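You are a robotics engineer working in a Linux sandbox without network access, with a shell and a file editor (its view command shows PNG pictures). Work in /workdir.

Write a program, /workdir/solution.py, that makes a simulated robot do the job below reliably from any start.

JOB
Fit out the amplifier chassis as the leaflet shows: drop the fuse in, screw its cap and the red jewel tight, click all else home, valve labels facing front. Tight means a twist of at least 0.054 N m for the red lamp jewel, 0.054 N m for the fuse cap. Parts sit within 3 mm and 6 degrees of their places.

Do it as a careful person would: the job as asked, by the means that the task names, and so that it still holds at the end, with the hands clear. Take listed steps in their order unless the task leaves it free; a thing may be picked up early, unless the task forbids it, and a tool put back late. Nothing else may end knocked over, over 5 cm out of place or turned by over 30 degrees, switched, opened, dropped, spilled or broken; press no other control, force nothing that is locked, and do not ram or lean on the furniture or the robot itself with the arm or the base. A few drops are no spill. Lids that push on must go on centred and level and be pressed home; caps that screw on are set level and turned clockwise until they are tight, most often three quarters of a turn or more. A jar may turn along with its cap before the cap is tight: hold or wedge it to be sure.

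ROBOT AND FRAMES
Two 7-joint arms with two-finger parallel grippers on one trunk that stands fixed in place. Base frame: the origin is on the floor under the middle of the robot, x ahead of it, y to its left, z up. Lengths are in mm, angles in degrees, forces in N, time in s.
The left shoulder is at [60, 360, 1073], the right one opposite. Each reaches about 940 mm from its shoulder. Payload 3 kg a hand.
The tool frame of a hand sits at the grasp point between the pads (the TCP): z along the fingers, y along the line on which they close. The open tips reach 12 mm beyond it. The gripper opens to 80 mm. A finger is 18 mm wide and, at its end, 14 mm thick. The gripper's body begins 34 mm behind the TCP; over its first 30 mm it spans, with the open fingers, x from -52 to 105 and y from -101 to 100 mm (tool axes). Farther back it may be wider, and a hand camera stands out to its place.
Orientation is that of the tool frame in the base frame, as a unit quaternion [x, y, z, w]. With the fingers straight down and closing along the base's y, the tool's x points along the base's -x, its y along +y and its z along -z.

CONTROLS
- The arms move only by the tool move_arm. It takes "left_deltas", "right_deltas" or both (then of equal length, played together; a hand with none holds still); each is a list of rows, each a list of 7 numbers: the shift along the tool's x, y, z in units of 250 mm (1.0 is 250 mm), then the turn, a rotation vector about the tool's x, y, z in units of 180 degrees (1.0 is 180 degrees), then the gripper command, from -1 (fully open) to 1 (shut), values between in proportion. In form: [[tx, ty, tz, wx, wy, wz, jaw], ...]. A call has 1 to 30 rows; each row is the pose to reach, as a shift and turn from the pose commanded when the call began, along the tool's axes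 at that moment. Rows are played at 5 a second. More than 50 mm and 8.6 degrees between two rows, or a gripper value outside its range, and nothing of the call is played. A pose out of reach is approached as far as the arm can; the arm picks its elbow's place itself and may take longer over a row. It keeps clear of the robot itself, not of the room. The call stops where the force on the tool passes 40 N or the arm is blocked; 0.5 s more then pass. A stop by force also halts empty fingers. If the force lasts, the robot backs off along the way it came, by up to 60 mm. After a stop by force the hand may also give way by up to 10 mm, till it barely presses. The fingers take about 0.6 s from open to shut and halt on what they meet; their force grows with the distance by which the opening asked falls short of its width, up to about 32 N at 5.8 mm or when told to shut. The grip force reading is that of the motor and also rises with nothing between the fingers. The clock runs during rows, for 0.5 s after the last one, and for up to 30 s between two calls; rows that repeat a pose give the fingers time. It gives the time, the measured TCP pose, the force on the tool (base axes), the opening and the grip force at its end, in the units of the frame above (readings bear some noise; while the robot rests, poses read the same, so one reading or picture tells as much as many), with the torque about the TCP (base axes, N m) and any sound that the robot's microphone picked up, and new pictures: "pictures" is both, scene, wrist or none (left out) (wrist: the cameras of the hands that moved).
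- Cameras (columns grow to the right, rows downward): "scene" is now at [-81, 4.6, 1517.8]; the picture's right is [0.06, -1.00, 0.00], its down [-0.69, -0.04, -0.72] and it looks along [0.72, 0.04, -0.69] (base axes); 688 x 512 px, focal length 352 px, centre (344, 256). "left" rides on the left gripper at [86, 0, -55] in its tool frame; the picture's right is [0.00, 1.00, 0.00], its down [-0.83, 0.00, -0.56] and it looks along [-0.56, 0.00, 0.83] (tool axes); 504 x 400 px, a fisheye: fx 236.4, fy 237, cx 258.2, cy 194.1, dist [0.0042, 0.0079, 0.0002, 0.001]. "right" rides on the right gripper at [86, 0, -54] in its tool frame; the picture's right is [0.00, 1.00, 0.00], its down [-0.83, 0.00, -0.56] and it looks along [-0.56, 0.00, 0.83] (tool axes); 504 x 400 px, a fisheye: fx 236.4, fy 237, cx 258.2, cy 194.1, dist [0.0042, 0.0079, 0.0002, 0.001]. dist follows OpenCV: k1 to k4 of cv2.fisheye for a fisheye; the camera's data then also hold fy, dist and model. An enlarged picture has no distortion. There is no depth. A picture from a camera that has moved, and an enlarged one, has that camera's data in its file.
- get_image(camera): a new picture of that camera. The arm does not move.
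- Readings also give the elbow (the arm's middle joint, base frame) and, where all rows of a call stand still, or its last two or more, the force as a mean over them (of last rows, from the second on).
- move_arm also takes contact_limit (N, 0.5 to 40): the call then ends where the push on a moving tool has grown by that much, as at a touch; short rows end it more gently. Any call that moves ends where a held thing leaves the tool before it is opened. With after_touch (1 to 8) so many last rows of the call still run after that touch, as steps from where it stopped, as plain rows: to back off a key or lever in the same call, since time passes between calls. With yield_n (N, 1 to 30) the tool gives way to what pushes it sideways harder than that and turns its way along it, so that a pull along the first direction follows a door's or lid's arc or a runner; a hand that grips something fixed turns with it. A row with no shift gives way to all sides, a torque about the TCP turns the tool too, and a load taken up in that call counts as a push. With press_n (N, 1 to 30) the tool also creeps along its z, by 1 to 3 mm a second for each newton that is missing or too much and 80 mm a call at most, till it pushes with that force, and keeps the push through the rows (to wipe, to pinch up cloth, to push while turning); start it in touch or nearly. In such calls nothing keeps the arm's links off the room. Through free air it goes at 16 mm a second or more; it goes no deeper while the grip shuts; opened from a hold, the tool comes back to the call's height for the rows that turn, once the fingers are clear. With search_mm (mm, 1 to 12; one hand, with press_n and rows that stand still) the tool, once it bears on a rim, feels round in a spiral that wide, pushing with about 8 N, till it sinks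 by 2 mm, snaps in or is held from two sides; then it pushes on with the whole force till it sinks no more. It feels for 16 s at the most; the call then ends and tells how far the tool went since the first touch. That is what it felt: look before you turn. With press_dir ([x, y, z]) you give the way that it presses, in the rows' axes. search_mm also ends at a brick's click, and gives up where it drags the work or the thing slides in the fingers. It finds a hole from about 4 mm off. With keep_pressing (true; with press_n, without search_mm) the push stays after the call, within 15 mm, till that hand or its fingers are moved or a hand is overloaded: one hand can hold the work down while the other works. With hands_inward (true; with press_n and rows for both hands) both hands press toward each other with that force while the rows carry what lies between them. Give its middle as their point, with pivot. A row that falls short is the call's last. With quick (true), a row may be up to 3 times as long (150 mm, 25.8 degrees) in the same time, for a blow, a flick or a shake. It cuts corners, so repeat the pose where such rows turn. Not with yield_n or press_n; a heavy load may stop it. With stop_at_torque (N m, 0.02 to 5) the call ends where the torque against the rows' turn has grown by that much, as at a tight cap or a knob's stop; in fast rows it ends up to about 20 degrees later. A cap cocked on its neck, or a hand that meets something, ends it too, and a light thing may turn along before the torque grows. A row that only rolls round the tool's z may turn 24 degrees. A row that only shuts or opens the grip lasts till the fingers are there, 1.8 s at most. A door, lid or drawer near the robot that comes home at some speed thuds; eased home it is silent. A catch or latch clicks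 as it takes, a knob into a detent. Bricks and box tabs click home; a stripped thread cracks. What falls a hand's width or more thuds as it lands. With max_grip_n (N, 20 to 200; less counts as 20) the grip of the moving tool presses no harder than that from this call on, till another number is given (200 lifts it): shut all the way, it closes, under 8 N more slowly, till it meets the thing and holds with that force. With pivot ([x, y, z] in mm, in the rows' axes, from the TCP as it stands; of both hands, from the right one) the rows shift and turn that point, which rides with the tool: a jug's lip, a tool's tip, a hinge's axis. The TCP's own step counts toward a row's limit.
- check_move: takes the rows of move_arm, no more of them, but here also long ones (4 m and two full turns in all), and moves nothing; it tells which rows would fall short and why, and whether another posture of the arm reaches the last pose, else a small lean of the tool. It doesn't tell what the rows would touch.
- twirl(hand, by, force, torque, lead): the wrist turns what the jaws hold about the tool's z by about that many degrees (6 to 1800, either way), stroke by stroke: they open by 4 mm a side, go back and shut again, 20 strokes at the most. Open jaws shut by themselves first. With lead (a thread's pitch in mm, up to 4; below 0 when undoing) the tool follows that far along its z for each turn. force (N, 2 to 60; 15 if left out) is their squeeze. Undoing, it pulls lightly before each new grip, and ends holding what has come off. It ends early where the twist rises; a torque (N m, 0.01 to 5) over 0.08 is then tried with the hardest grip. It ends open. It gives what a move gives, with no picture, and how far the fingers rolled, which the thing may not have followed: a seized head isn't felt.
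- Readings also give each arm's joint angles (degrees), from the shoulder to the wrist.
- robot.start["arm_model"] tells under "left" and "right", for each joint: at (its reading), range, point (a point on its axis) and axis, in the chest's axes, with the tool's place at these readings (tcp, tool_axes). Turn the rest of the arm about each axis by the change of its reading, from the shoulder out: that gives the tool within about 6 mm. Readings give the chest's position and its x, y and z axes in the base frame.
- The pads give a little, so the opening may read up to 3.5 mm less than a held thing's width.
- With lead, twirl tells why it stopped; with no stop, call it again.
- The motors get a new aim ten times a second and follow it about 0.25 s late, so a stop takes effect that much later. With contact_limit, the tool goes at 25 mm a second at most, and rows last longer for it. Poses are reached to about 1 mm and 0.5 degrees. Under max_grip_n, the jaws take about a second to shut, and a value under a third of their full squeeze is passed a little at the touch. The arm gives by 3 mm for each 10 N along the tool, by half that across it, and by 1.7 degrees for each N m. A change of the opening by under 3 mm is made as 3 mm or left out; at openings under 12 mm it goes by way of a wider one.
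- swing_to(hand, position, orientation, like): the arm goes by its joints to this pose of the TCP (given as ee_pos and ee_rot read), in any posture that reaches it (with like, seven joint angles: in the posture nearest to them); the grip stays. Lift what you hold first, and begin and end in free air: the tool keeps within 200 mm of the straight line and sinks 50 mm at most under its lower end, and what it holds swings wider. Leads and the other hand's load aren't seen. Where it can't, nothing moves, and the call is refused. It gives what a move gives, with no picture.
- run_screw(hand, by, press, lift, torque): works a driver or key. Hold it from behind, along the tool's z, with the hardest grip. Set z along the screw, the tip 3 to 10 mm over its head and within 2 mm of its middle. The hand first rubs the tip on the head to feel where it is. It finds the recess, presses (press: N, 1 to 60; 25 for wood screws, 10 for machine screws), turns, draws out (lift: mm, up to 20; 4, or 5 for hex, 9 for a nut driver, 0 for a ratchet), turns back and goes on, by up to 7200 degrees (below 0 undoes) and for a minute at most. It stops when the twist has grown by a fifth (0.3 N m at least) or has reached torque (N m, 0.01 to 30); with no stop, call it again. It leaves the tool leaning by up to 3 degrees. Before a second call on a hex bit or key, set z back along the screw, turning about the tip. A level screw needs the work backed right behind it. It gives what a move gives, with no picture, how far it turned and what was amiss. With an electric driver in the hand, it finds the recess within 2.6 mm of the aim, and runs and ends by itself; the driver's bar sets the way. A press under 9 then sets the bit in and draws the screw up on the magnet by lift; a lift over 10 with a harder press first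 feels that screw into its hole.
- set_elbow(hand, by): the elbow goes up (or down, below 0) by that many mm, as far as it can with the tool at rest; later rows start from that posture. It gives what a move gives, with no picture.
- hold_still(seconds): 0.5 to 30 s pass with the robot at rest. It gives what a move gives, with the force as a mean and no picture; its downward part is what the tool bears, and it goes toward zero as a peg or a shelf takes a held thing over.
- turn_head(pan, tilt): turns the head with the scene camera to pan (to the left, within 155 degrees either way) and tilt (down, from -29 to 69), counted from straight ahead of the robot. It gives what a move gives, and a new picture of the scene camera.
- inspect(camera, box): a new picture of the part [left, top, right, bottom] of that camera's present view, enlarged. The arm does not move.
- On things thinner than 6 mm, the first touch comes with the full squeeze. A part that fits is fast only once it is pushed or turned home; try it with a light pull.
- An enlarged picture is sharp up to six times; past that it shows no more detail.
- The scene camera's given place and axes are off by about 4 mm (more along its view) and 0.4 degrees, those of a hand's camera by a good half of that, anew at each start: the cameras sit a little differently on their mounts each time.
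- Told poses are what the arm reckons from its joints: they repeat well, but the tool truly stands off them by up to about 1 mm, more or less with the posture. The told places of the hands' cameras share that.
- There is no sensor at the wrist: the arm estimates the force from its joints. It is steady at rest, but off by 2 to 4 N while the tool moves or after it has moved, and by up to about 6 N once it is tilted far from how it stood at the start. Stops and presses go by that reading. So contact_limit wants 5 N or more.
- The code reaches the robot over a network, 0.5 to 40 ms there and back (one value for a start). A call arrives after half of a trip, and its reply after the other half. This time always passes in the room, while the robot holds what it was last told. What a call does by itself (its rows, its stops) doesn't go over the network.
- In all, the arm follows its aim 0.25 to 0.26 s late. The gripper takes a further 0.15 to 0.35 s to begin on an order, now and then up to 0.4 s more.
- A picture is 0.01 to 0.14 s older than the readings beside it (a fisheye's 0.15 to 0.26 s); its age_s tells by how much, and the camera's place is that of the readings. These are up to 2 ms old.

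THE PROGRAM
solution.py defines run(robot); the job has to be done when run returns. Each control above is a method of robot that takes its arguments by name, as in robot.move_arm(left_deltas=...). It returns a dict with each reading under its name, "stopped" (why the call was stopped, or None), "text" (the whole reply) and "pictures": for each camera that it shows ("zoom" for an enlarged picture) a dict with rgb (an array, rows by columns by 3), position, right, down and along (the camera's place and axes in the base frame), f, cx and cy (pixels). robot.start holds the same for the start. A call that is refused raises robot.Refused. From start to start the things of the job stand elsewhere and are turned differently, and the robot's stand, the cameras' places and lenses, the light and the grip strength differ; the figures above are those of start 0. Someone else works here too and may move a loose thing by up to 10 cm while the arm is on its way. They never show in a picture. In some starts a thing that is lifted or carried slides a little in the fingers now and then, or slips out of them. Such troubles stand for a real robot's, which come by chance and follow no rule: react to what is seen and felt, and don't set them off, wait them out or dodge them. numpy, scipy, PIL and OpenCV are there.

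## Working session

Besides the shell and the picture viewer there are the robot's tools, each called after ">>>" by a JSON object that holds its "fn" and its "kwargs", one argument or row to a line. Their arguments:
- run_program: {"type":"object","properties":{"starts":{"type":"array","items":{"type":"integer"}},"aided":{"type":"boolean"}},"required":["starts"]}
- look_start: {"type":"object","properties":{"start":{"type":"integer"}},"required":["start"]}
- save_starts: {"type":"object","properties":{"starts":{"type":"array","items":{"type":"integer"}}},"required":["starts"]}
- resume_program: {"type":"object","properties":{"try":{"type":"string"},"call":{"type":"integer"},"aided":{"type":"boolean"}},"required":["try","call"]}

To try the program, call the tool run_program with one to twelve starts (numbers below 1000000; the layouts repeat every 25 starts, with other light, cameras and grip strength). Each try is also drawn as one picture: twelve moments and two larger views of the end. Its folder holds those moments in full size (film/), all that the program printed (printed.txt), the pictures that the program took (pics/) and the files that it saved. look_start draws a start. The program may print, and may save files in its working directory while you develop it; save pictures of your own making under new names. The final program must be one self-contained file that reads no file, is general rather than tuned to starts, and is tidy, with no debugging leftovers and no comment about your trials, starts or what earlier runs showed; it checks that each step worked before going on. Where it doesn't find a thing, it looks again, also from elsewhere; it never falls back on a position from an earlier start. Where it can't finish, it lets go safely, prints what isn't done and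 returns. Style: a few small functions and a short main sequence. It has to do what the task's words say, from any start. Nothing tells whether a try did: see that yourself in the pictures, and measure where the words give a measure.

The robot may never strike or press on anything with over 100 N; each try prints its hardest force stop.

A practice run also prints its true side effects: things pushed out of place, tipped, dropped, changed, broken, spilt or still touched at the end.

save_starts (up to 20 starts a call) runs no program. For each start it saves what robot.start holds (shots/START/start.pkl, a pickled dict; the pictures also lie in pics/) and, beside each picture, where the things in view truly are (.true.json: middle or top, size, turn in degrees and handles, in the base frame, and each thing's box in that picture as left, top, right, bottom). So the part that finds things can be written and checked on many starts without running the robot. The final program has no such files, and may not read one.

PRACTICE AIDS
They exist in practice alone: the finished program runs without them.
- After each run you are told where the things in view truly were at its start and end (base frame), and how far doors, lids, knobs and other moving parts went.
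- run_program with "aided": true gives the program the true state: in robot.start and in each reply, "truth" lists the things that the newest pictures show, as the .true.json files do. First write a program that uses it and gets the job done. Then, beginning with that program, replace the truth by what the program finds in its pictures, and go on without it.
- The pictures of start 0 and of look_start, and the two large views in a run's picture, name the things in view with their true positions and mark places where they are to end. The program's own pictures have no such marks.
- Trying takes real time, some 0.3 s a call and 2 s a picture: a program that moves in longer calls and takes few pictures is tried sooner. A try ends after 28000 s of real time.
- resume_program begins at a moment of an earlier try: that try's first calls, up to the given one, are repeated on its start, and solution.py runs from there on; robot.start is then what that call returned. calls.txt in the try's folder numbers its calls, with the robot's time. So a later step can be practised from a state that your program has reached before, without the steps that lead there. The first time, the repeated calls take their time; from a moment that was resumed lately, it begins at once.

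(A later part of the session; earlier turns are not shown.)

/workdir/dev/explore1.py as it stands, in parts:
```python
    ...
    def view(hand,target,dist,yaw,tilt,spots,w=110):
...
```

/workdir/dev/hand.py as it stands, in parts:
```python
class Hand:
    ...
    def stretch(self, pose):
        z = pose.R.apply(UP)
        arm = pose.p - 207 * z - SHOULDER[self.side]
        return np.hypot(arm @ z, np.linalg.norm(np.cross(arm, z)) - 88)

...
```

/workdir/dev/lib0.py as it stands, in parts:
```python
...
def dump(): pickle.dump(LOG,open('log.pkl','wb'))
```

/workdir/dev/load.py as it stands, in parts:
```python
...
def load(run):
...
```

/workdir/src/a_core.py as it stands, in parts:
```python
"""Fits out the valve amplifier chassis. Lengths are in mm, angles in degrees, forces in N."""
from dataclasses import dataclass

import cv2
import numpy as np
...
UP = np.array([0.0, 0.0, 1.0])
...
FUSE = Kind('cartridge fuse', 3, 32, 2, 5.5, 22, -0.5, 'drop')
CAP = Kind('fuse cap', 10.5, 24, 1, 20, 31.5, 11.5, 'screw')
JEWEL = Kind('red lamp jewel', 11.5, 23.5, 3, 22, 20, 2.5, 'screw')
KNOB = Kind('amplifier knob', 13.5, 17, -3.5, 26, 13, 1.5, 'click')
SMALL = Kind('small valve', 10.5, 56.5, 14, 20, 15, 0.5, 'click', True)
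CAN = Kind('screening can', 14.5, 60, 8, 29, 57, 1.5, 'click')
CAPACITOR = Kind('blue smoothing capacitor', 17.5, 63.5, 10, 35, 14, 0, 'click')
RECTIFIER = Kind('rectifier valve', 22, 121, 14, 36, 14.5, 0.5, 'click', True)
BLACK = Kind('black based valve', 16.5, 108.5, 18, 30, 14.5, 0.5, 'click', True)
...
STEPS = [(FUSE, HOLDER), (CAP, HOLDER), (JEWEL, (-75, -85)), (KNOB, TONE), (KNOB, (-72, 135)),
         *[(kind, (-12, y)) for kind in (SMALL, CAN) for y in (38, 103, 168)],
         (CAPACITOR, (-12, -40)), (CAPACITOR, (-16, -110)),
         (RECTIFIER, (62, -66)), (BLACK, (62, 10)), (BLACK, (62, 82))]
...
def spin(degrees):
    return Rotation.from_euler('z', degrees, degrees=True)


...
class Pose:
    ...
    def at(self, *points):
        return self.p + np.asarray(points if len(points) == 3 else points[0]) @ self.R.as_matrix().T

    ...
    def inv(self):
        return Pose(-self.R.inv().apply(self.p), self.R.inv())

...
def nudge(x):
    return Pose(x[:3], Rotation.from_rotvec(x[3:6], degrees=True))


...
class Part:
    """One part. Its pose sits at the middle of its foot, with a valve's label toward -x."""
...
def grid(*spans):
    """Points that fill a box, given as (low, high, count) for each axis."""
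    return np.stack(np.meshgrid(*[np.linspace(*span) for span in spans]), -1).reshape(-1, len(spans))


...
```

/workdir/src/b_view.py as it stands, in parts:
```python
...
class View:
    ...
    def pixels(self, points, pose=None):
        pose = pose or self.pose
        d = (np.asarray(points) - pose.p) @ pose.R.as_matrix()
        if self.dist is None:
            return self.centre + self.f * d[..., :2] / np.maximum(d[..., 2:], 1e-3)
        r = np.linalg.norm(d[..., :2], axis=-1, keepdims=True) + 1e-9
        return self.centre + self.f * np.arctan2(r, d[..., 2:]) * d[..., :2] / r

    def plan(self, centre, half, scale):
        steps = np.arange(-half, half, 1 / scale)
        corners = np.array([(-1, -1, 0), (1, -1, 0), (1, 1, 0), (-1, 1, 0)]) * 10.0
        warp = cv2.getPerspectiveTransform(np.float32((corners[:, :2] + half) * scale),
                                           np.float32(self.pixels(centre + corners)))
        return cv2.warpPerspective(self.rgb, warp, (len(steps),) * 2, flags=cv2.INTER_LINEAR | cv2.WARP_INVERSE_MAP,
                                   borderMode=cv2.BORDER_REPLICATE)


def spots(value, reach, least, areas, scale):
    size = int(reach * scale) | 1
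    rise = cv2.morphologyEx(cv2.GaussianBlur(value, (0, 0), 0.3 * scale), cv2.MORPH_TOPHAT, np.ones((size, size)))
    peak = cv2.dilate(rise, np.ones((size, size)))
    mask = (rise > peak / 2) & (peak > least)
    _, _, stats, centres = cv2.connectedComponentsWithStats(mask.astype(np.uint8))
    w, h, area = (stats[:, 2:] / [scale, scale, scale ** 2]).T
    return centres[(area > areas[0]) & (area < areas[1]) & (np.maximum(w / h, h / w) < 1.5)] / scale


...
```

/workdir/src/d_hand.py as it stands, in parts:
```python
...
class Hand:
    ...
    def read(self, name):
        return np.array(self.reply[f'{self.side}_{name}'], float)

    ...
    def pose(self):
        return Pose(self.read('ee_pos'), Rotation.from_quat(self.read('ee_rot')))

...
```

View /workdir/dev/a.png

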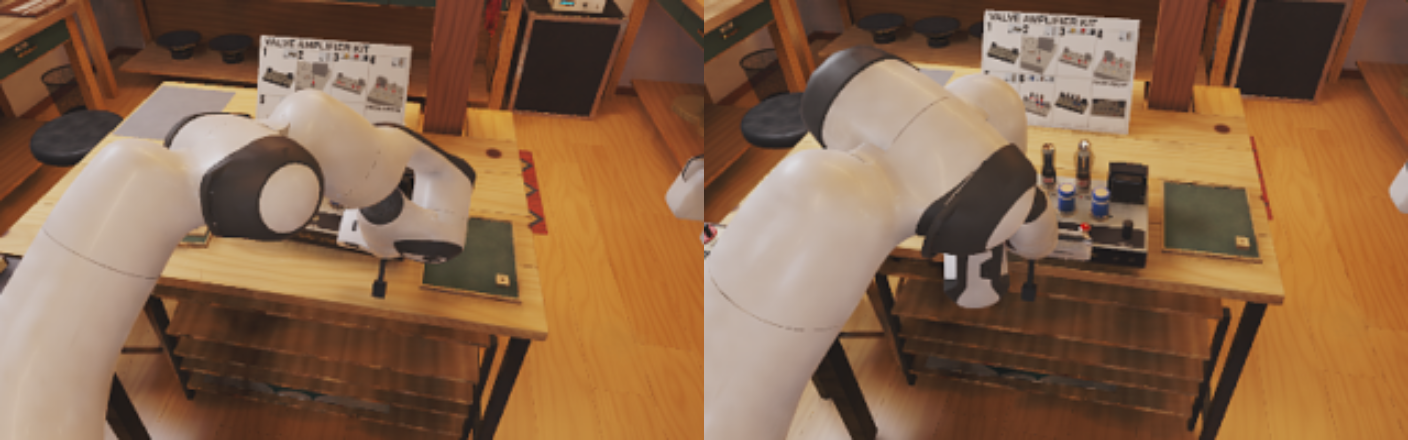

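```bash
mkdir -p /workdir/old && cd /workdir && cp -r src old/src_v1 && cat > dev/p0.py <<'E'
# perception workbench
import pickle,glob,os,sys,warnings;warnings.simplefilter('ignore')
exec(open('/workdir/src/a_core.py').read());exec(open('/workdir/src/b_view.py').read())
np.set_printoptions(precision=1,suppress=True,linewidth=200)
KINDS={k.name:k for k,_ in STEPS}
def P(m): return Pose(m[0],Rotation.from_quat(m[1]))
def kept(runs,roles=None,kind=None):
    out=[]
    for r in runs:
        if not os.path.exists(r+'/kept.pkl'): continue
        for k in pickle.load(open(r+'/kept.pkl','rb')):
            if (roles is None or k['role'] in roles) and (kind is None or k['kind']==kind.name):
                k['path']=r+'/'+k['file'];out.append(k)
    return out
def view_of(k):
    c=P(k['cam']);M=c.R.as_matrix()
    return View(dict(rgb=cv2.imread(k['path'])[...,::-1],f=k['f'],cx=k['centre'][0],cy=k['centre'][1],position=c.p,right=M[:,0],down=M[:,1],along=M[:,2]))
def true_pose(k,kind=None,near=None):
    kind=kind or KINDS[k['kind']];near=Part(kind,P(k['guess'])).middle if near is None else near
    c=[t for t in k['truth'] if t['name']==kind.name]
    if not c: return None
    t=min(c,key=lambda t:np.linalg.norm(np.array(t['centre'])-near))
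    if t['tilt']>1.5 or np.linalg.norm(np.array(t['centre'])-near)>20: return None
    return Pose([*t['centre'][:2],t['foot_top_z'][0]],spin(t['yaw']+90 if kind.valve else 0))
def sheet(ims,cols,name='/workdir/dev/a.png'):
    H=max(i.shape[0] for i in ims);W=max(i.shape[1] for i in ims);M=np.zeros((-(-len(ims)//cols)*H,cols*W,3),np.uint8)
    for k,i in enumerate(ims): M[k//cols*H:k//cols*H+i.shape[0],k%cols*W:k%cols*W+i.shape[1]]=i
    if M.shape[1]>2000: M=cv2.resize(M,None,fx=2000/M.shape[1],fy=2000/M.shape[1],interpolation=cv2.INTER_AREA)
    cv2.imwrite(name,M)
FULL=['/workdir/runs/020_start2','/workdir/runs/020_start17','/workdir/runs/021_start1']
E
cat > dev/p1.py <<'E'
exec(open('/workdir/dev/p0.py').read())
# resample pictures on the plane through the axis (silhouette radii) and along the near side (ring heights)
ims=[]
for kind in (SMALL,RECTIFIER,BLACK):
  for role,run in (('held',1),('held',0),('pick',1)):
    k=kept([FULL[run]],[role],kind)[-1];v=view_of(k);p=true_pose(k) or P(k['guess'])
    d=v.pose.p-p.p;u=np.array([d[0],d[1],0])/np.hypot(*d[:2]);w=np.cross(UP,u);S=7
    a,z=np.meshgrid(np.arange(-26,26,1/S),np.arange(130,-6,-1/S))
    px=v.pixels(p.p+a[...,None]*w+z[...,None]*UP).astype(np.float32)
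    im=np.ascontiguousarray((255*(cv2.remap(v.rgb,px[...,0],px[...,1],cv2.INTER_CUBIC).clip(0,255)/255)**.7)[...,::-1].astype(np.uint8))
    for zz in range(0,130,10):
        for aa in range(-20,21,5): cv2.circle(im,(int((aa+26)*S),int((130-zz)*S)),1,(0,255,0),-1)
        cv2.putText(im,str(zz),(0,int((130-zz)*S)),0,.45,(0,255,255),1)
    cv2.putText(im,f'{np.hypot(*d[:2]):.0f} {d[2]:.0f}',(150,20),0,.6,(0,255,255),2)
    if role=='held' and run==1 or role=='pick': ims.append(im)
sheet(ims,6)
E
python3 dev/p1.py
```

```text
(no output)
```

View /workdir/dev/a.png

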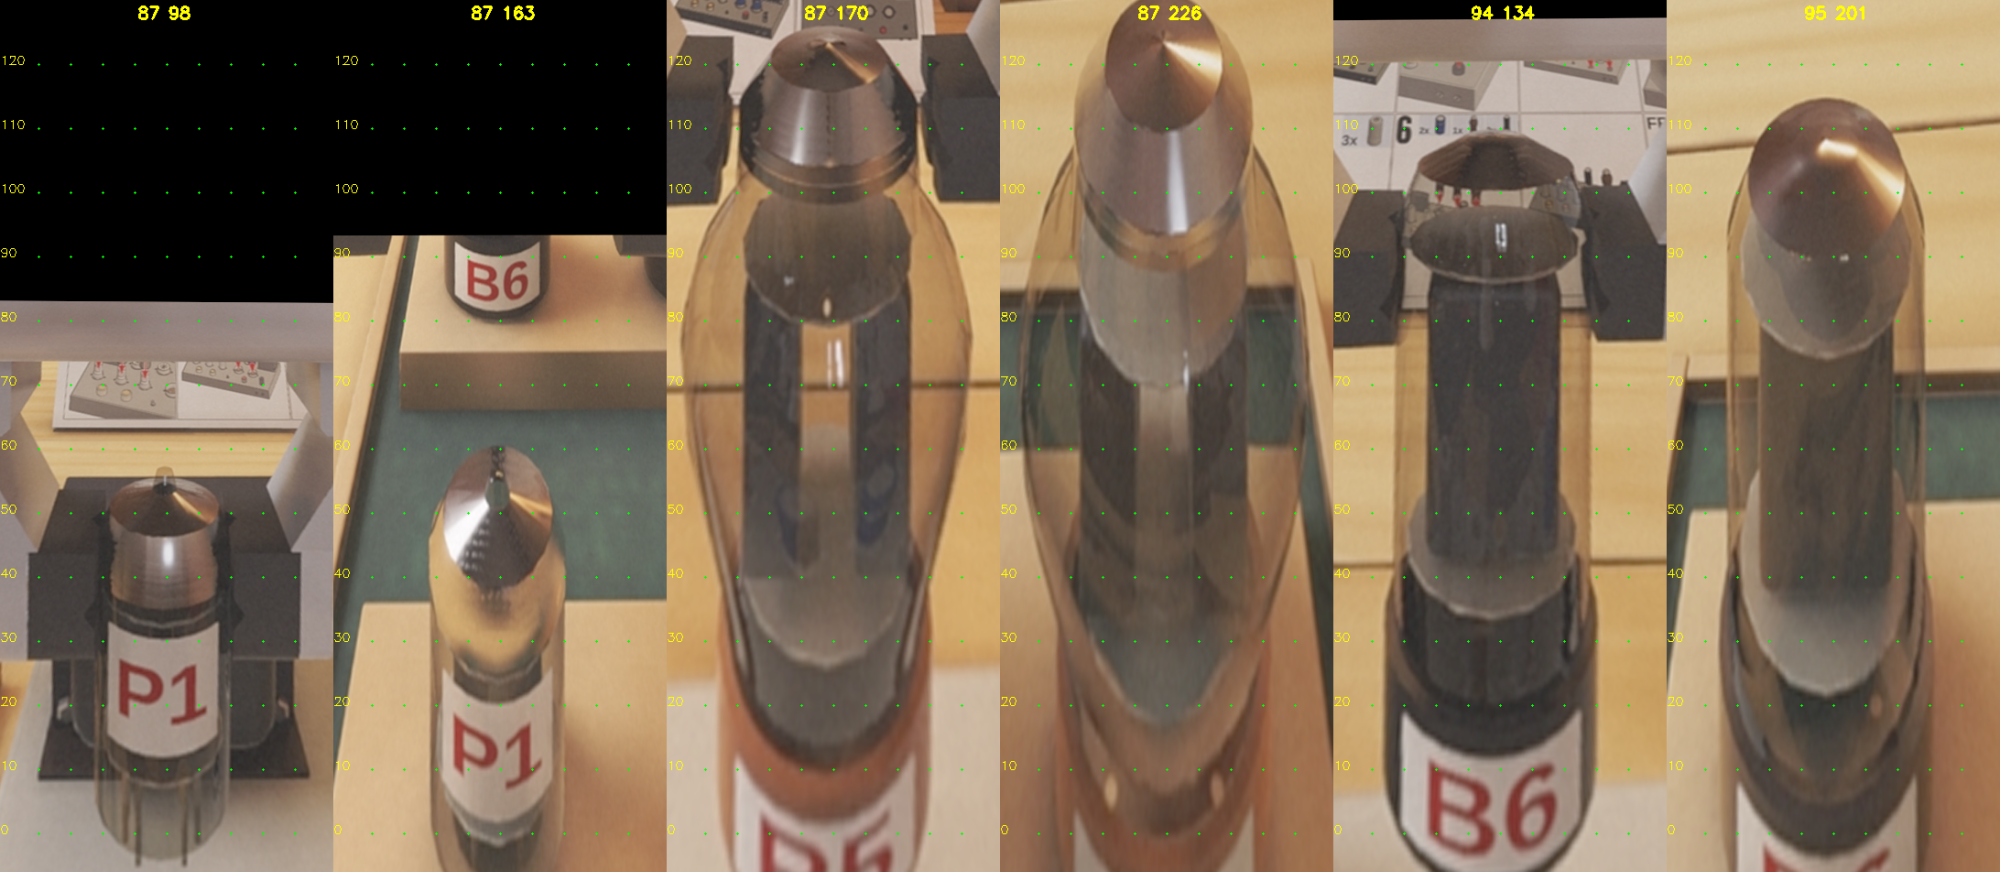

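```bash
cd /workdir && python3 - <<'E'
s=open('src/b_view.py').read()
a=s.index("    def plan(self")
s=s[:a]+'''    @cached_property
    def edges(self):
        """Edge strength as a complex number whose angle is twice that of the edge's normal."""
        smooth = cv2.GaussianBlur(np.log(self.rgb + 25), (0, 0), 1.1)
        slope = cv2.Sobel(smooth, -1, 1, 0) + 1j * cv2.Sobel(smooth, -1, 0, 1)
        around = cv2.GaussianBlur((abs(slope) ** 2).sum(2), (0, 0), 3)
        return np.complex64((slope ** 2).sum(2) / (around + 0.03) / 3)

'''+s[a:]
s=s.replace('''def spots(value''','''def sample(image, pixels):
    return cv2.remap(image, np.float32(pixels), None, cv2.INTER_LINEAR)


def spots(value''')
open('src/b_view.py','w').write(s)
s=open('src/a_core.py').read()
s=s.replace("from dataclasses import dataclass\n","from dataclasses import dataclass\nfrom functools import cached_property\n")
open('src/a_core.py','w').write(s)
E
cat > dev/p2.py <<'E'
exec(open('/workdir/dev/p0.py').read())
def resp(v,pts,dirs):
    a=v.pixels(pts);t=(v.pixels(pts+dirs*.1)-a)@[1,1j];t/=abs(t)
    E=sample(v.edges.view(np.float32).reshape(*v.edges.shape,2),a.reshape(-1,a.shape[-2],2))@[1,1j]
    return -(E.reshape(t.shape)*np.conj(t)**2).real
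def hough(items,R,Z0,Z1,S=3):
    r,z=np.meshgrid(np.arange(1,R,1/S),np.arange(Z1,Z0,-1/S));acc=np.zeros((3,*r.shape))
    for v,p in items:
        d=v.pose.p-p.p;b=np.arctan2(d[1],d[0]);D=np.hypot(*d[:2])
        for c,ph in ((0,b+np.radians(np.linspace(-80,80,15))),(1,b+np.radians(np.linspace(100,260,15)))):
            pts=p.p+np.stack([r[...,None]*np.cos(ph),r[...,None]*np.sin(ph),z[...,None]+0*ph],-1)
            acc[c]+=resp(v,pts,np.stack([-np.sin(ph),np.cos(ph),0*ph],-1)).mean(-1)
        ph=b+np.arccos(r/D)[...,None]*[1,-1]
        pts=p.p+np.stack([r[...,None]*np.cos(ph),r[...,None]*np.sin(ph),z[...,None]+0*ph],-1)
        acc[2]+=resp(v,pts,UP).mean(-1)
    acc/=len(items)
    from scipy.ndimage import maximum_filter
    out=[]
    for name,m in (('near',acc[0]),('both',(acc[0]+acc[1])/2)):
        i,j=np.nonzero((m==maximum_filter(m,7))&(m>.13));o=np.argsort(-m[i,j])[:9]
        out.append(name+' '+' '.join(f'({r[a,b]:.1f},{z[a,b]:.1f}):{m[a,b]:.2f}' for a,b in zip(i[o],j[o])))
    m=acc[2];st=max(2,int((Z1-Z0)/12))
    out.append('sil '+' '.join(f'{z[i,0]:.0f}:{r[0,m[i].argmax()]:.1f}/{m[i].max():.1f}' for i in range(0,len(m),S*st)))
    return '\n   '.join(out)
if __name__=='__main__':
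  for kind in KINDS.values():
    items=[(view_of(k),true_pose(k)) for k in kept(FULL,['pick','held','done'],kind)];items=[i for i in items if i[1]]
    print(kind.name,len(items),'\n  ',hough(items,kind.radius+3,-2,kind.height+5))
E
python3 dev/p2.py
```

```text
cartridge fuse 9 
   near (2.0,31.7):0.27 (2.3,25.0):0.19 (3.3,1.0):0.19 (4.3,33.0):0.14 (1.0,-1.3):0.14
   both (2.0,32.0):0.27
   sil 37:1.7/0.0 34:2.3/0.1 31:2.7/0.2 28:2.0/0.1 25:3.0/0.2 22:2.7/0.2 19:2.7/0.2 16:3.0/0.1 13:3.3/0.1 10:3.3/0.2 7:3.0/0.1 4:3.7/0.1 1:3.3/0.1
fuse cap 11 
   near (9.0,24.3):0.38 (10.7,0.7):0.37 (12.0,26.0):0.16
   both (9.0,24.3):0.39 (10.3,0.3):0.20
   sil 29:9.3/0.1 27:9.0/0.2 25:10.0/0.2 23:10.0/0.3 21:10.3/0.3 19:10.3/0.3 17:10.3/0.3 15:10.3/0.3 13:10.7/0.3 11:10.3/0.2 9:10.3/0.3 7:10.7/0.3 5:10.3/0.3 3:10.3/0.2 1:10.3/0.4 -1:10.3/0.4
red lamp jewel 12 
   near (9.0,15.8):0.34 (11.7,0.5):0.28 (11.3,15.8):0.25 (11.0,-1.8):0.22 (2.7,6.2):0.15
   both (10.0,17.2):0.27 (8.0,20.2):0.19 (4.7,23.8):0.15 (11.7,0.5):0.14
   sil 28:10.3/0.0 27:10.3/0.1 25:10.3/0.1 23:11.0/0.1 21:8.7/0.2 19:9.3/0.2 17:9.3/0.3 15:9.7/0.3 13:11.0/0.3 11:10.7/0.2 9:11.7/0.1 7:11.7/0.3 5:11.7/0.3 3:11.3/0.2 1:11.7/0.3 -1:11.3/0.2
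amplifier knob 24 
   near (12.7,-1.0):0.30 (8.7,16.3):0.29 (12.0,15.0):0.27 (5.7,12.0):0.15
   both (9.7,17.3):0.28 (13.0,16.3):0.24 (12.0,15.0):0.23 (12.7,-1.0):0.14
   sil 22:12.0/0.1 20:13.7/0.1 18:10.3/0.2 16:13.0/0.2 14:12.0/0.2 12:13.0/0.3 10:12.7/0.2 8:13.0/0.2 6:13.0/0.1 4:13.0/0.2 2:13.0/0.2 0:13.0/0.2
small valve 22 
   near (9.3,20.2):0.31 (11.0,8.2):0.26 (10.0,37.2):0.25 (10.0,16.8):0.25 (8.0,39.8):0.25 (8.3,50.5):0.24 (5.3,1.2):0.23 (5.0,15.8):0.20 (5.0,11.5):0.19
   both (8.3,50.5):0.25 (10.0,21.2):0.17 (8.7,40.5):0.17 (11.0,38.2):0.16 (10.3,17.5):0.15 (11.0,8.2):0.15
   sil 62:4.0/-0.1 56:1.7/-0.0 51:8.7/0.2 46:9.0/0.2 41:10.3/0.3 36:10.0/0.3 31:10.0/0.2 26:10.0/0.2 21:9.3/0.3 16:9.3/0.3 11:9.3/0.3 6:10.7/0.3 1:6.3/0.2
screening can 41 
   near (13.0,59.3):0.33 (6.0,59.7):0.32 (14.3,0.0):0.29 (2.0,54.7):0.14
   both (6.0,59.7):0.35 (13.0,59.3):0.34 (14.7,0.7):0.14
   sil 65:12.3/0.1 60:13.0/0.3 55:13.3/0.2 50:13.3/0.3 45:13.3/0.2 40:14.3/0.2 35:14.3/0.3 30:13.7/0.2 25:13.7/0.3 20:13.7/0.2 15:14.0/0.2 10:14.3/0.2 5:14.3/0.3 0:14.7/0.3
blue smoothing capacitor 19 
   near (17.3,45.8):0.40 (13.0,62.8):0.40 (17.0,50.8):0.40 (17.3,1.2):0.31 (16.7,63.8):0.30 (17.3,5.8):0.22 (17.0,60.8):0.17 (14.0,44.8):0.16 (11.0,43.8):0.15
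   both (13.3,63.2):0.37 (16.3,63.5):0.31 (17.7,61.5):0.22 (17.3,45.8):0.20 (17.3,51.2):0.20 (17.0,0.8):0.16 (18.0,2.5):0.15
   sil 68:14.7/0.1 64:13.0/0.3 59:17.0/0.3 54:17.0/0.3 49:17.3/0.3 44:17.3/0.2 39:17.3/0.2 34:17.0/0.3 29:17.0/0.3 24:17.0/0.3 19:17.0/0.3 14:17.0/0.3 9:17.0/0.2 4:18.0/0.3 -1:17.7/0.2
rectifier valve 8 
   near (16.0,32.0):0.38 (15.0,11.7):0.34 (13.3,48.0):0.32 (16.3,39.3):0.29 (15.3,37.7):0.29 (19.7,64.3):0.24 (21.7,73.7):0.24 (17.0,54.0):0.24 (18.3,61.0):0.24
   both (9.0,121.7):0.27 (16.3,33.0):0.20 (14.0,115.0):0.18 (13.3,113.7):0.18 (13.7,48.7):0.17 (15.3,37.7):0.16 (13.3,109.0):0.16 (15.3,12.3):0.16 (12.7,110.7):0.15
   sil 126:8.7/0.1 116:13.7/0.3 106:13.3/0.2 96:13.3/0.2 86:20.7/0.3 76:22.0/0.3 66:21.0/0.3 56:13.0/0.4 46:13.7/0.2 36:16.3/0.3 26:15.7/0.3 16:15.7/0.4 6:14.7/0.3
black based valve 18 
   near (16.3,32.8):0.39 (15.7,31.2):0.39 (12.7,46.5):0.37 (15.0,13.5):0.37 (14.7,36.8):0.27 (10.7,51.2):0.26 (13.7,33.8):0.25 (13.7,92.8):0.25 (12.3,91.8):0.25
   both (12.3,104.5):0.23 (16.3,32.8):0.21 (13.3,92.5):0.20 (12.7,46.5):0.20 (14.3,11.5):0.17 (16.0,16.5):0.16 (15.0,37.8):0.15 (10.7,50.8):0.14
   sil 114:11.7/0.0 105:12.7/0.2 96:14.0/0.2 87:14.0/0.2 78:14.0/0.3 69:10.3/0.4 60:10.3/0.4 51:10.3/0.4 42:15.0/0.4 33:15.3/0.4 24:16.3/0.3 15:16.3/0.3 6:14.3/0.3
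```

```bash
cd /workdir && cat > dev/shapes0.py <<'E'
@dataclass(eq=False)
class Shape:
    """What a thing looks like. An edge is (point, direction, the normals of its two sides, whether it is crisp),
    a patch is (point, normal, index of its paint)."""
    edges: np.ndarray
    patches: np.ndarray

    def __add__(self, other):
        return Shape(np.r_[self.edges, other.edges], np.r_[self.patches, other.patches])


def rows(*columns):
    """Joins vectors and, last, a number into rows."""
    *vectors, number = columns
    vectors = [v.reshape(-1, 3) for v in np.broadcast_arrays(*vectors)]
    return np.c_[np.hstack(vectors), np.full(len(vectors[0]), number)]


def lathe(paints, *profile, x=0, y=0, arc=(0, 360)):
    """A round body from its profile of (radius, height), with a letter for the paint of each stretch."""
    angles = np.radians(np.arange(*arc, 10) + 5)

    def ring(radius, height, turn=0):
        return np.c_[radius * np.cos(angles + turn), radius * np.sin(angles + turn), np.full(len(angles), height)]

    profile = np.array(profile, float)
    runs = np.diff(profile, axis=0)
    normals = [(0, -1), *(runs[:, ::-1] * [1, -1]), (0, 1)]
    edges, patches = [], [np.empty((0, 7))]
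    for k, (corner, below, above) in enumerate(zip(profile, ' ' + paints, paints + ' ')):
        if corner[0]:
            edges.append(rows(ring(*corner) + [x, y, 0], ring(1, 0, np.pi / 2), ring(*normals[k]), ring(*normals[k + 1]), below != above))
    for corner, run, normal, paint in zip(profile, runs, normals[1:], paints):
        count = int(np.hypot(*run) / 2.5) + 1
        for share in (np.arange(count) + 0.5) / count:
            points = ring(*(corner + share * run)) + [x, y, 0]
            edges.append(rows(points, ring(*run), ring(*normal, -np.pi / 36), ring(*normal, np.pi / 36), False))
            if paint in PAINTS:
                patches.append(rows(points, ring(*normal), PAINTS.index(paint))[::3])
    return Shape(np.vstack(edges), np.vstack(patches))


def strokes(*corners, normal=UP, step=2.5):
    """Lines drawn through corners on a face."""
    edges = [rows(np.linspace(a, b, int(np.linalg.norm(b - a) / step) + 3)[1:-1], b - a, normal, normal, True)
             for a, b in pairwise(np.array(corners, float))]
    return Shape(np.vstack(edges), np.empty((0, 7)))


def label(radius, low, high):
    shape = lathe('l', (radius, low), (radius, high), arc=(130, 230))
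    shape.edges = shape.edges[shape.edges[:, -1] == 1]
    shape.edges[:, 6:12] = np.tile(shape.edges[:, :3] * [1, 1, 0], 2)
    for side in spin([[130], [230]]).apply([1, 0, 0]):
        shape += strokes(radius * side + low * UP, radius * side + high * UP, normal=side, step=1.2)
    return shape
E
cat > dev/fit0.py <<'E'
def facing(normals, points, eye):
    """The cosine at which faces are seen."""
    sight = eye - points
    return (normals * sight).sum(1) / np.linalg.norm(normals, axis=1) / np.linalg.norm(sight, axis=1)


def outline(view, shape, pose):
    """The edges of a posed shape that show in a view: their points, and their normals in the picture."""
    points, directions, one, other = np.split(shape.edges[:, :12], 4, axis=1)
    eye = pose.inv().at(view.pose.p)
    one, other = facing(one, points, eye), facing(other, points, eye)
    shown = (one * other < 0) | (shape.edges[:, 12] > 0) & (np.maximum(one, other) > 0.1)
    points, directions = points[shown], directions[shown]
    run = (view.pixels(pose.at(points + directions / 100)) - view.pixels(pose.at(points))) @ [1j, -1]
    return pose.at(points), run / abs(run)


def edge_scores(view, shape, pose, nudges, blur):
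    """How well the edges agree with the picture after each nudge (shift, and turn about the pose's origin)."""
    points, normals = outline(view, shape, pose)
    moved = points + nudges[:, None, :3] + np.cross(np.radians(nudges[:, None, 3:]), points - pose.p)
    found = sample(view.blurred(blur * view.f / np.linalg.norm(pose.p - view.pose.p)), view.pixels(moved))
    return (found * np.c_[(normals ** 2).real, (normals ** 2).imag]).sum(2).mean(1)


def refine(view, shape, pose, freedoms, first=1.6):
    """Fits a pose along some freedoms (rows of a nudge), in ever finer steps."""
    freedoms = np.array(freedoms, float)
    steps = grid(*[(-2, 2, 5)] * len(freedoms)) @ freedoms
    for size in first * 0.5 ** np.arange(np.log2(first / 0.1)):
        scores = edge_scores(view, shape, pose, steps * size, size / 2)
        best = steps[scores.argmax()] * size
        pose = Pose(pose.p + best[:3], nudge(best).R * pose.R)
    return pose, scores.max()
E
cat >> dev/p0.py <<'E'
from itertools import pairwise
PAINTS='kwrbl'
exec(open('/workdir/dev/shapes0.py').read());exec(open('/workdir/dev/fit0.py').read())
def _blurred(self,sigma):
    sigma=round(np.log2(max(sigma,.5))*2)
    c=self.__dict__.setdefault('_c',{})
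    if sigma not in c:
        s=2**(sigma/2);e=self.edges.view(np.float32).reshape(*self.edges.shape,2)
        c[sigma]=cv2.GaussianBlur(e,(0,0),s)*np.float32(np.hypot(1,s/1.3))
    return c[sigma]
View.blurred=_blurred
XY=np.eye(6)[:2]
def draw(v,shape,pose,text='',crop=None,scale=1,im=None,col=(0,255,0)):
    if im is None: im=np.ascontiguousarray(cv2.resize((255*(v.rgb/255)**.75)[...,::-1].astype(np.uint8),None,fx=scale,fy=scale))
    pts,n=outline(v,shape,pose);px=(v.pixels(pts)+.5)*scale-.5
    for u in px:
        if abs(u).max()<5000: cv2.circle(im,(int(u[0]*8),int(u[1]*8)),8,col,-1,cv2.LINE_AA,3)
    if crop:
        c=(px.min(0)+px.max(0))/2;h=(px.max(0)-px.min(0)).max()*.62
        im=cv2.warpAffine(im,np.float32([[crop/2/h,0,crop/2-c[0]*crop/2/h],[0,crop/2/h,crop/2-c[1]*crop/2/h]]),(crop,crop),flags=cv2.INTER_CUBIC)
    if text: cv2.putText(im,text,(3,14),0,.45,(0,255,255),1)
    return im
E
cat > dev/p3.py <<'E'
exec(open('/workdir/dev/p0.py').read())
SPEC={
FUSE:[('mgmn',[(3,0.5),(3,6.5),(3,25.5),(3,31.5),(2.2,32)])],
CAP:[('kkm',[(10.4,0.3),(10.4,22.8),(9,24.2),(0,24.2)])],
JEWEL:[('mnrrr',[(11.5,0.3),(11.4,15.8),(9.7,16.5),(8.2,20.2),(4.7,23.5),(0,24.5)])],
KNOB:[('wnm',[(13.3,0),(13.1,15.5),(12.3,16.8),(9.6,17)])],
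CAN:[('mnk',[(14.4,0.2),(13.8,59.5),(6,59.8),(0,59.8)])],
CAPACITOR:[('bmbbnm',[(17.4,0.8),(17.3,45.8),(17.2,51),(17.5,61.5),(16.4,63.5),(13.2,63.2),(0,63.2)])],
SMALL:[('g',[(10.2,14),(10.2,44)]),('mn',[(9,41),(8.4,50.6),(1.3,54.5)]),('L',[(10.4,21.5),(10.4,37)])],
RECTIFIER:[('m',[(15.8,13),(16.3,37.5)]),('gggg',[(16.5,45),(21,66),(22,76),(20.7,86),(16,100)]),('mn',[(13.7,112),(9,121.7),(0,124.5)]),('k',[(13.2,48.3),(13.2,92)]),('L',[(16.2,17),(16.2,32)])],
BLACK:[('k',[(16.2,14),(16.3,36.5)]),('g',[(15,40),(14.5,96)]),('m',[(12.4,104.5),(0,109)]),('m',[(13.2,92.5),(0,92.5)]),('m',[(12.8,46.5),(10.3,46.5)]),('L',[(16.4,16.5),(16.4,31.5)])],
}
def build(spec):
    parts=[label((p[0][0]+p[1][0])/2,p[0][1],p[1][1]) if a=='L' else lathe(a,*p) for a,p in spec]
    return sum(parts[1:],parts[0])
def optimise(spec,items,rounds=3):
    spec=[(a,[list(map(float,c)) for c in p]) for a,p in spec];Z=np.zeros((1,6))
    for rnd in range(rounds):
        sh=build(spec);fits=[refine(v,sh,p,XY,.4)[0] for v,p,_ in items]
        off=np.array([f.p-p.p for f,(v,p,_) in zip(fits,items)]);fits=[f+-np.median(off,0) for f in fits]
        def total(): 
            sh=build(spec);return np.mean([edge_scores(v,sh,f,Z,.3 if rnd==0 else .12)[0] for (v,_,_),f in zip(items,fits)])
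        best=total()
        for step in ((.8,.3) if rnd==0 else (.3,.1)):
          for a,p in spec:
            for c in p:
                for d in ((1,0),(0,1),(.6,1)):
                    if c[0]==0: continue
                    for s in (step,-step):
                        for _ in range(2):
                            c[0]+=s*d[0];c[1]+=s*d[1];t=total()
                            if t>best+3e-4: best=t
                            else: c[0]-=s*d[0];c[1]-=s*d[1];break
    return [(a,[(round(r,1),round(z,1)) for r,z in p]) for a,p in spec],best
if __name__=='__main__':
  ims=[];OUT={}
  for kind,spec in SPEC.items():
    items=[(view_of(k),true_pose(k),k['role']) for k in kept(FULL,['pick','held','done'],kind)];items=[i for i in items if i[1] and not (i[2]=='done' and kind is FUSE)]
    items=items[::max(1,len(items)//14)]
    spec,b=optimise(spec,items);sh=build(spec);OUT[kind.name]=spec
    print(kind.name,f'{b:.2f}',spec)
    for role in('pick','held'):
        r=[(v,p,*refine(v,sh,p,XY)) for v,p,ro in items if ro==role];o=np.array([f.p-p.p for v,p,f,s in r])[:,:2]
        print('    ',role,o.mean(0),o.std(0),'score',np.round([s for *_,s in r],2).min(),np.round([s for *_,s in r],2).max())
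        v,p,f,s=r[-1];ims.append(draw(v,sh,f,f'{s:.2f}',330,2))
  sheet(ims,6);pickle.dump(OUT,open('/workdir/dev/spec.pkl','wb'))
E
time python3 dev/p3.py
```

```text
cartridge fuse 0.39 [('mgmn', [(2.6, 0.2), (2.8, 6.9), (2.6, 25.4), (1.9, 31.5), (2.3, 31.9)])]
     pick [0.1 0.1] [0.6 0.4] score 0.29 0.31
     held [0.3 0.1] [0.6 0.5] score 0.58 0.64
fuse cap 0.53 [('kkm', [(10.4, 0.5), (10.3, 22.8), (8.9, 24.5), (0.0, 24.2)])]
     pick [-0.1  0.5] [0.2 0.3] score 0.64 0.74
     held [-0.1  0.3] [0.1 0.4] score 0.57 0.62
red lamp jewel 0.41 [('mnrrr', [(11.6, 0.5), (10.8, 14.6), (9.7, 16.7), (8.2, 19.9), (4.7, 23.5), (0.0, 24.5)])]
     pick [0.1 0.5] [0.3 0.4] score 0.37 0.4
     held [-0.1 -0.3] [0.5 0.3] score 0.33 0.37
amplifier knob 0.48 [('wnm', [(13.3, -0.1), (13.1, 16.4), (13.2, 16.4), (9.6, 17.4)])]
     pick [0.1 0.2] [0.5 0.7] score 0.56 0.83
     held [-0.1  0.2] [0.5 0.8] score 0.46 0.52
screening can 0.37 [('mnk', [(14.9, 1.0), (13.0, 59.4), (5.8, 59.8), (0.0, 59.8)])]
     pick [0.2 0.1] [0.5 0.4] score 0.54 0.62
     held [0.2 0.6] [0.8 0.7] score 0.49 0.65
blue smoothing capacitor 0.64 [('bmbbnm', [(17.5, 1.5), (17.5, 46.1), (17.4, 51.0), (17.5, 60.7), (16.3, 63.3), (13.4, 63.2), (0.0, 63.2)])]
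     pick [-0.6 -0. ] [0.5 0.8] score 0.65 0.75
     held [ 0.3 -0.2] [0.6 0.5] score 0.45 0.68
small valve 0.27 [('g', [(11.3, 14.3), (10.9, 44.5)]), ('mn', [(8.4, 40.2), (8.4, 50.6), (0.9, 54.6)]), ('L', [(12.2, 22.6), (10.4, 38.5)])]
     pick [0.1 0.1] [0.5 0.4] score 0.27 0.33
     held [0.1 0. ] [0.5 0.6] score 0.23 0.31
rectifier valve 0.29 [('m', [(15.2, 13.3), (15.7, 38.3)]), ('gggg', [(17.3, 45.0), (19.6, 64.4), (22.1, 75.7), (21.1, 86.0), (16.5, 100.3)]), ('mn', [(14.5, 112.3), (9.1, 121.6), (0.0, 124.5)]), ('k', [(13.9, 48.3), (12.7, 92.8)]), ('L', [(17.8, 18.6), (16.2, 32.0)])]
     pick [-0.1  0.2] [0.3 0.2] score 0.27 0.3
     held [-0.1  0.3] [0.1 0.6] score 0.36 0.37
black based valve 0.31 [('k', [(15.3, 13.8), (16.9, 34.1)]), ('g', [(14.6, 38.1), (14.3, 94.3)]), ('m', [(12.4, 104.5), (0.0, 109.0)]), ('m', [(13.4, 92.8), (0.0, 92.5)]), ('m', [(12.1, 45.8), (11.3, 50.9)]), ('L', [(17.0, 16.5), (16.9, 33.9)])]
     pick [-0.3  0. ] [0.5 0.4] score 0.31 0.33
     held [-0.2  0.3] [0.3 0.6] score 0.3 0.35
real	0m34.331s
user	0m33.233s
sys	0m0.551s
```

View /workdir/dev/a.png

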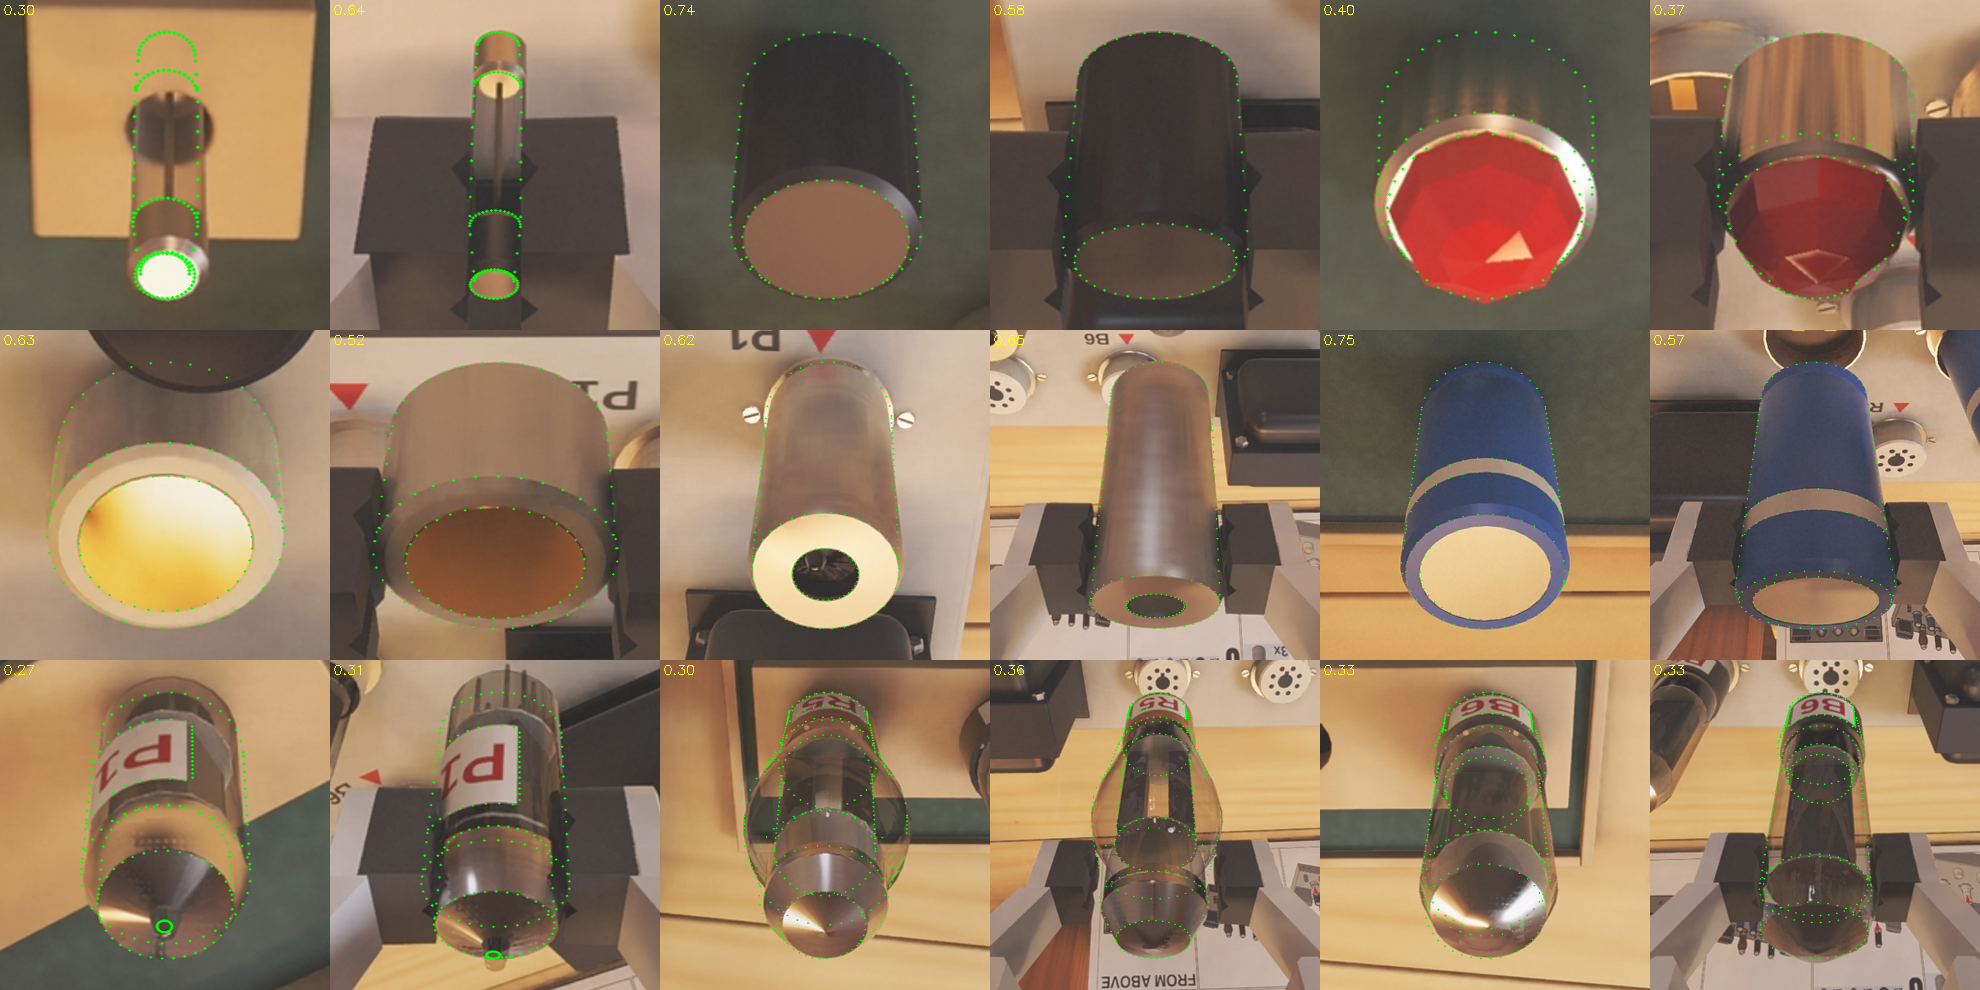

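```bash
cd /workdir && python3 - <<'E'
def sub(f,a,b):
    s=open(f).read(); assert a in s,(f,a); open(f,'w').write(s.replace(a,b))
f='dev/shapes0.py'
sub(f,"normals = [(0, -1), *(runs[:, ::-1] * [1, -1]), (0, 1)]","normals = runs[[0, *range(len(runs)), -1], ::-1] * [1, -1]")
sub(f,"zip(profile, ' ' + paints, paints + ' ')","zip(profile, 'g' + paints, paints + 'g')")
s=open(f).read();s=s[:s.index('def label')]+'''def label(radius, low, high, half=50):
    shape = lathe('l', (radius, low), (radius, high), arc=(130, 230))
    for side in spin([[180 - half], [180 + half]]).apply([1, 0, 0]):
        shape += strokes(radius * side + low * UP, radius * side + high * UP, normal=side, step=1.5)
    return shape
''';open(f,'w').write(s)
f='dev/p3.py';s=open(f).read();a=s.index('SPEC={');b=s.index('def optimise')
s=s[:a]+'''SPEC={
SMALL:[('g',[(10.3,14),(10.3,41)]),('mn',[(8.7,40.4),(8.4,50.6),(0,55)]),('L',[(10.4,21.5),(50,37)])],
RECTIFIER:[('m',[(15.2,13.3),(15.9,38.3)]),('gggg',[(16.5,45),(20,64),(22,76),(21,86),(16.5,100)]),('mn',[(14.2,113),(9.1,121.6),(0,124.5)]),('kw',[(13.4,48.3),(13,92.5),(0,92.5)]),('L',[(16.2,17),(50,32)])],
BLACK:[('k',[(15.6,13.8),(16.3,36.5)]),('g',[(14.8,40),(14.3,94)]),('m',[(12.4,104.5),(0,109)]),('m',[(13.3,92.6),(0,92.6)]),('g',[(10.3,52),(10.3,86)]),('L',[(16.4,16.5),(50,31.5)])],
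}
def build(spec):
    parts=[label(p[0][0],p[0][1],p[1][1],50+(p[1][0]-50)*4) if a=='L' else lathe(a,*p) for a,p in spec]
    return sum(parts[1:],parts[0])
'''+s[b:].replace("[::max(1,len(items)//14)]","");open(f,'w').write(s)
E
python3 dev/p3.py; cat > dev/p4.py <<'E'
exec(open('/workdir/dev/p2.py').read().split("if __name__")[0])
for kind in (FUSE,CAP,JEWEL,KNOB,SMALL,CAPACITOR,BLACK):
    items=[(view_of(k),P(k['guess'])+-kind.home*UP) for k in kept(FULL[:2],['seat'],kind)]
    print(kind.name,len(items),'\n  ',hough(items,kind.radius+9,-2,kind.entry+4,4))
E
python3 dev/p4.py
```

```text
small valve 0.39 [('g', [(11.1, 14.3), (9.9, 40.2)]), ('mn', [(8.0, 39.8), (8.6, 50.7), (0.0, 55.0)]), ('L', [(9.9, 20.7), (49.6, 37.0)])]
     pick [-0.2  0.5] [0.5 0.4] score 0.4 0.49
     held [0.3 0.2] [0.5 0.6] score 0.35 0.56
rectifier valve 0.32 [('m', [(15.0, 13.0), (15.9, 38.3)]), ('gggg', [(17.0, 45.0), (19.2, 63.5), (22.0, 76.1), (20.8, 85.7), (17.1, 100.3)]), ('mn', [(14.5, 112.3), (9.1, 121.6), (0.0, 124.5)]), ('kw', [(14.0, 48.5), (12.7, 92.5), (0.0, 92.5)]), ('L', [(16.4, 17.8), (51.4, 33.6)])]
     pick [-0.3  0.4] [0.3 0.2] score 0.33 0.35
     held [-0.1  0.3] [0.1 0.6] score 0.42 0.45
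black based valve 0.39 [('k', [(15.7, 14.7), (16.8, 33.7)]), ('g', [(15.0, 39.7), (14.4, 94.0)]), ('m', [(11.8, 104.4), (0.0, 109.0)]), ('m', [(13.3, 92.6), (0.0, 92.6)]), ('g', [(10.3, 50.4), (10.1, 82.7)]), ('L', [(16.2, 16.0), (50.8, 31.8)])]
     pick [-0.1  0.4] [0.5 0.5] score 0.39 0.46
     held [-0.2  0.4] [0.4 0.5] score 0.44 0.48
cartridge fuse 2 
   near (4.8,20.0):0.63 (6.0,22.0):0.52 (10.5,10.5):0.42 (10.5,12.5):0.39 (10.5,-1.2):0.37 (10.5,0.8):0.35 (6.5,10.2):0.32 (1.0,12.2):0.28 (6.8,12.8):0.26
   both (4.8,20.2):0.47 (4.8,22.0):0.46 (3.8,18.5):0.32 (10.5,10.8):0.32 (10.5,12.5):0.31 (10.5,-1.2):0.21 (1.8,26.0):0.19 (10.5,0.5):0.18 (6.8,17.2):0.18
   sil 26:5.5/0.1 24:5.8/0.3 22:4.8/0.7 20:4.8/0.6 18:6.5/0.5 16:6.5/0.7 14:6.5/0.7 12:6.5/0.6 10:6.5/0.6 8:6.2/0.5 6:10.0/0.4 4:10.5/0.5 2:10.5/0.6 0:10.5/0.7
fuse cap 2 
   near (1.0,23.0):0.58 (2.5,31.5):0.45 (10.5,12.0):0.42 (10.5,10.8):0.40 (10.2,-1.5):0.39 (4.8,20.0):0.38 (10.5,0.2):0.38 (6.0,21.8):0.35 (4.8,21.5):0.33
   both (2.2,31.2):0.48 (10.5,12.0):0.30 (4.8,21.5):0.30 (1.2,23.2):0.29 (5.0,20.5):0.29 (10.5,10.8):0.27 (6.0,20.2):0.26 (10.8,0.8):0.22 (1.0,27.8):0.21
   sil 36:5.2/0.0 32:2.0/0.3 30:3.5/0.1 26:3.0/0.4 24:1.0/0.4 20:4.8/0.7 18:6.5/0.6 14:6.5/0.7 12:6.5/0.7 8:6.0/0.5 6:10.5/0.4 2:10.5/0.6 -0:10.5/0.6
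red lamp jewel 2 
   near (11.5,1.5):0.61 (7.2,8.5):0.47 (3.8,6.0):0.40 (1.0,-1.0):0.40 (6.5,10.0):0.39 (4.5,9.2):0.39 (3.0,15.5):0.38 (2.2,14.5):0.37 (5.8,6.0):0.37
   both (3.0,15.5):0.50 (11.5,1.5):0.49 (7.0,8.2):0.37 (1.0,-1.0):0.36 (4.8,12.8):0.36 (6.2,9.5):0.34 (4.0,6.2):0.24 (5.2,5.0):0.22 (4.8,9.8):0.22
   sil 24:19.2/0.1 22:3.8/0.1 20:20.0/0.1 18:16.0/0.1 16:3.0/0.1 14:4.0/0.2 12:6.2/0.4 10:6.8/0.5 8:4.5/0.5 6:10.5/0.5 4:10.8/0.5 2:11.0/0.5 0:6.0/0.4
amplifier knob 4 
   near (2.8,11.8):0.49 (5.2,0.8):0.45 (2.0,1.0):0.34 (1.2,12.5):0.30
   both (3.0,12.0):0.48 (2.0,13.0):0.41 (5.8,1.5):0.32 (1.0,10.0):0.18 (2.0,1.0):0.17
   sil 17:8.8/0.0 15:7.0/0.0 13:2.5/0.3 11:3.2/0.2 9:17.2/0.1 7:2.5/0.3 5:2.5/0.4 3:5.2/0.5 1:5.2/0.4 -1:2.0/0.3
small valve 6 
   near (15.5,2.5):0.50 (1.0,16.5):0.43 (12.0,15.5):0.42 (12.5,2.0):0.34 (10.8,-1.8):0.28 (12.8,8.2):0.27 (4.8,2.0):0.25 (6.5,5.2):0.20 (2.8,-1.5):0.19
   both (11.8,15.2):0.46 (15.2,2.0):0.36 (11.5,6.0):0.29 (9.2,9.8):0.28 (12.8,3.0):0.28 (10.8,12.8):0.27 (1.0,16.2):0.26 (12.8,8.0):0.26 (6.8,13.2):0.18
   sil 19:11.8/0.3 17:12.0/0.3 15:12.0/0.4 13:12.5/0.4 11:12.5/0.5 9:12.5/0.6 7:12.5/0.5 5:12.5/0.5 3:12.5/0.6 1:15.5/0.6 -1:15.2/0.6
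blue smoothing capacitor 4 
   near (20.5,-0.2):0.41 (19.2,11.2):0.40 (19.2,13.2):0.39 (18.8,0.0):0.33 (17.0,8.2):0.24 (20.8,5.2):0.23 (17.2,6.8):0.23 (20.2,3.8):0.20 (15.5,3.5):0.19
   both (20.0,13.0):0.36 (19.0,10.8):0.23 (18.5,-0.5):0.22 (21.5,1.0):0.22 (20.5,-0.5):0.21 (20.8,5.2):0.18 (17.8,8.2):0.17 (21.5,8.0):0.17 (22.8,6.8):0.16
   sil 18:19.5/0.4 16:19.8/0.4 14:20.0/0.4 12:20.0/0.4 10:19.8/0.5 8:19.5/0.5 6:19.0/0.4 4:9.8/0.4 2:4.8/0.4 0:20.8/0.5
black based valve 4 
   near (16.2,15.2):0.51 (4.5,15.0):0.50 (18.5,3.2):0.46 (14.8,14.8):0.34 (18.2,-0.2):0.33 (1.5,3.2):0.33 (16.0,3.5):0.32 (15.8,17.8):0.29 (19.8,7.2):0.29
   both (4.5,15.2):0.58 (18.2,2.2):0.34 (16.2,15.2):0.32 (16.0,14.2):0.32 (14.8,14.8):0.28 (5.5,13.0):0.22 (17.0,17.5):0.22 (14.2,9.5):0.21 (16.2,5.8):0.21
   sil 18:15.8/0.4 16:4.5/0.5 14:4.5/0.6 12:4.5/0.5 10:16.0/0.5 8:16.0/0.5 6:18.2/0.6 4:18.2/0.5 2:18.5/0.5 0:18.5/0.5 -2:18.2/0.5
```

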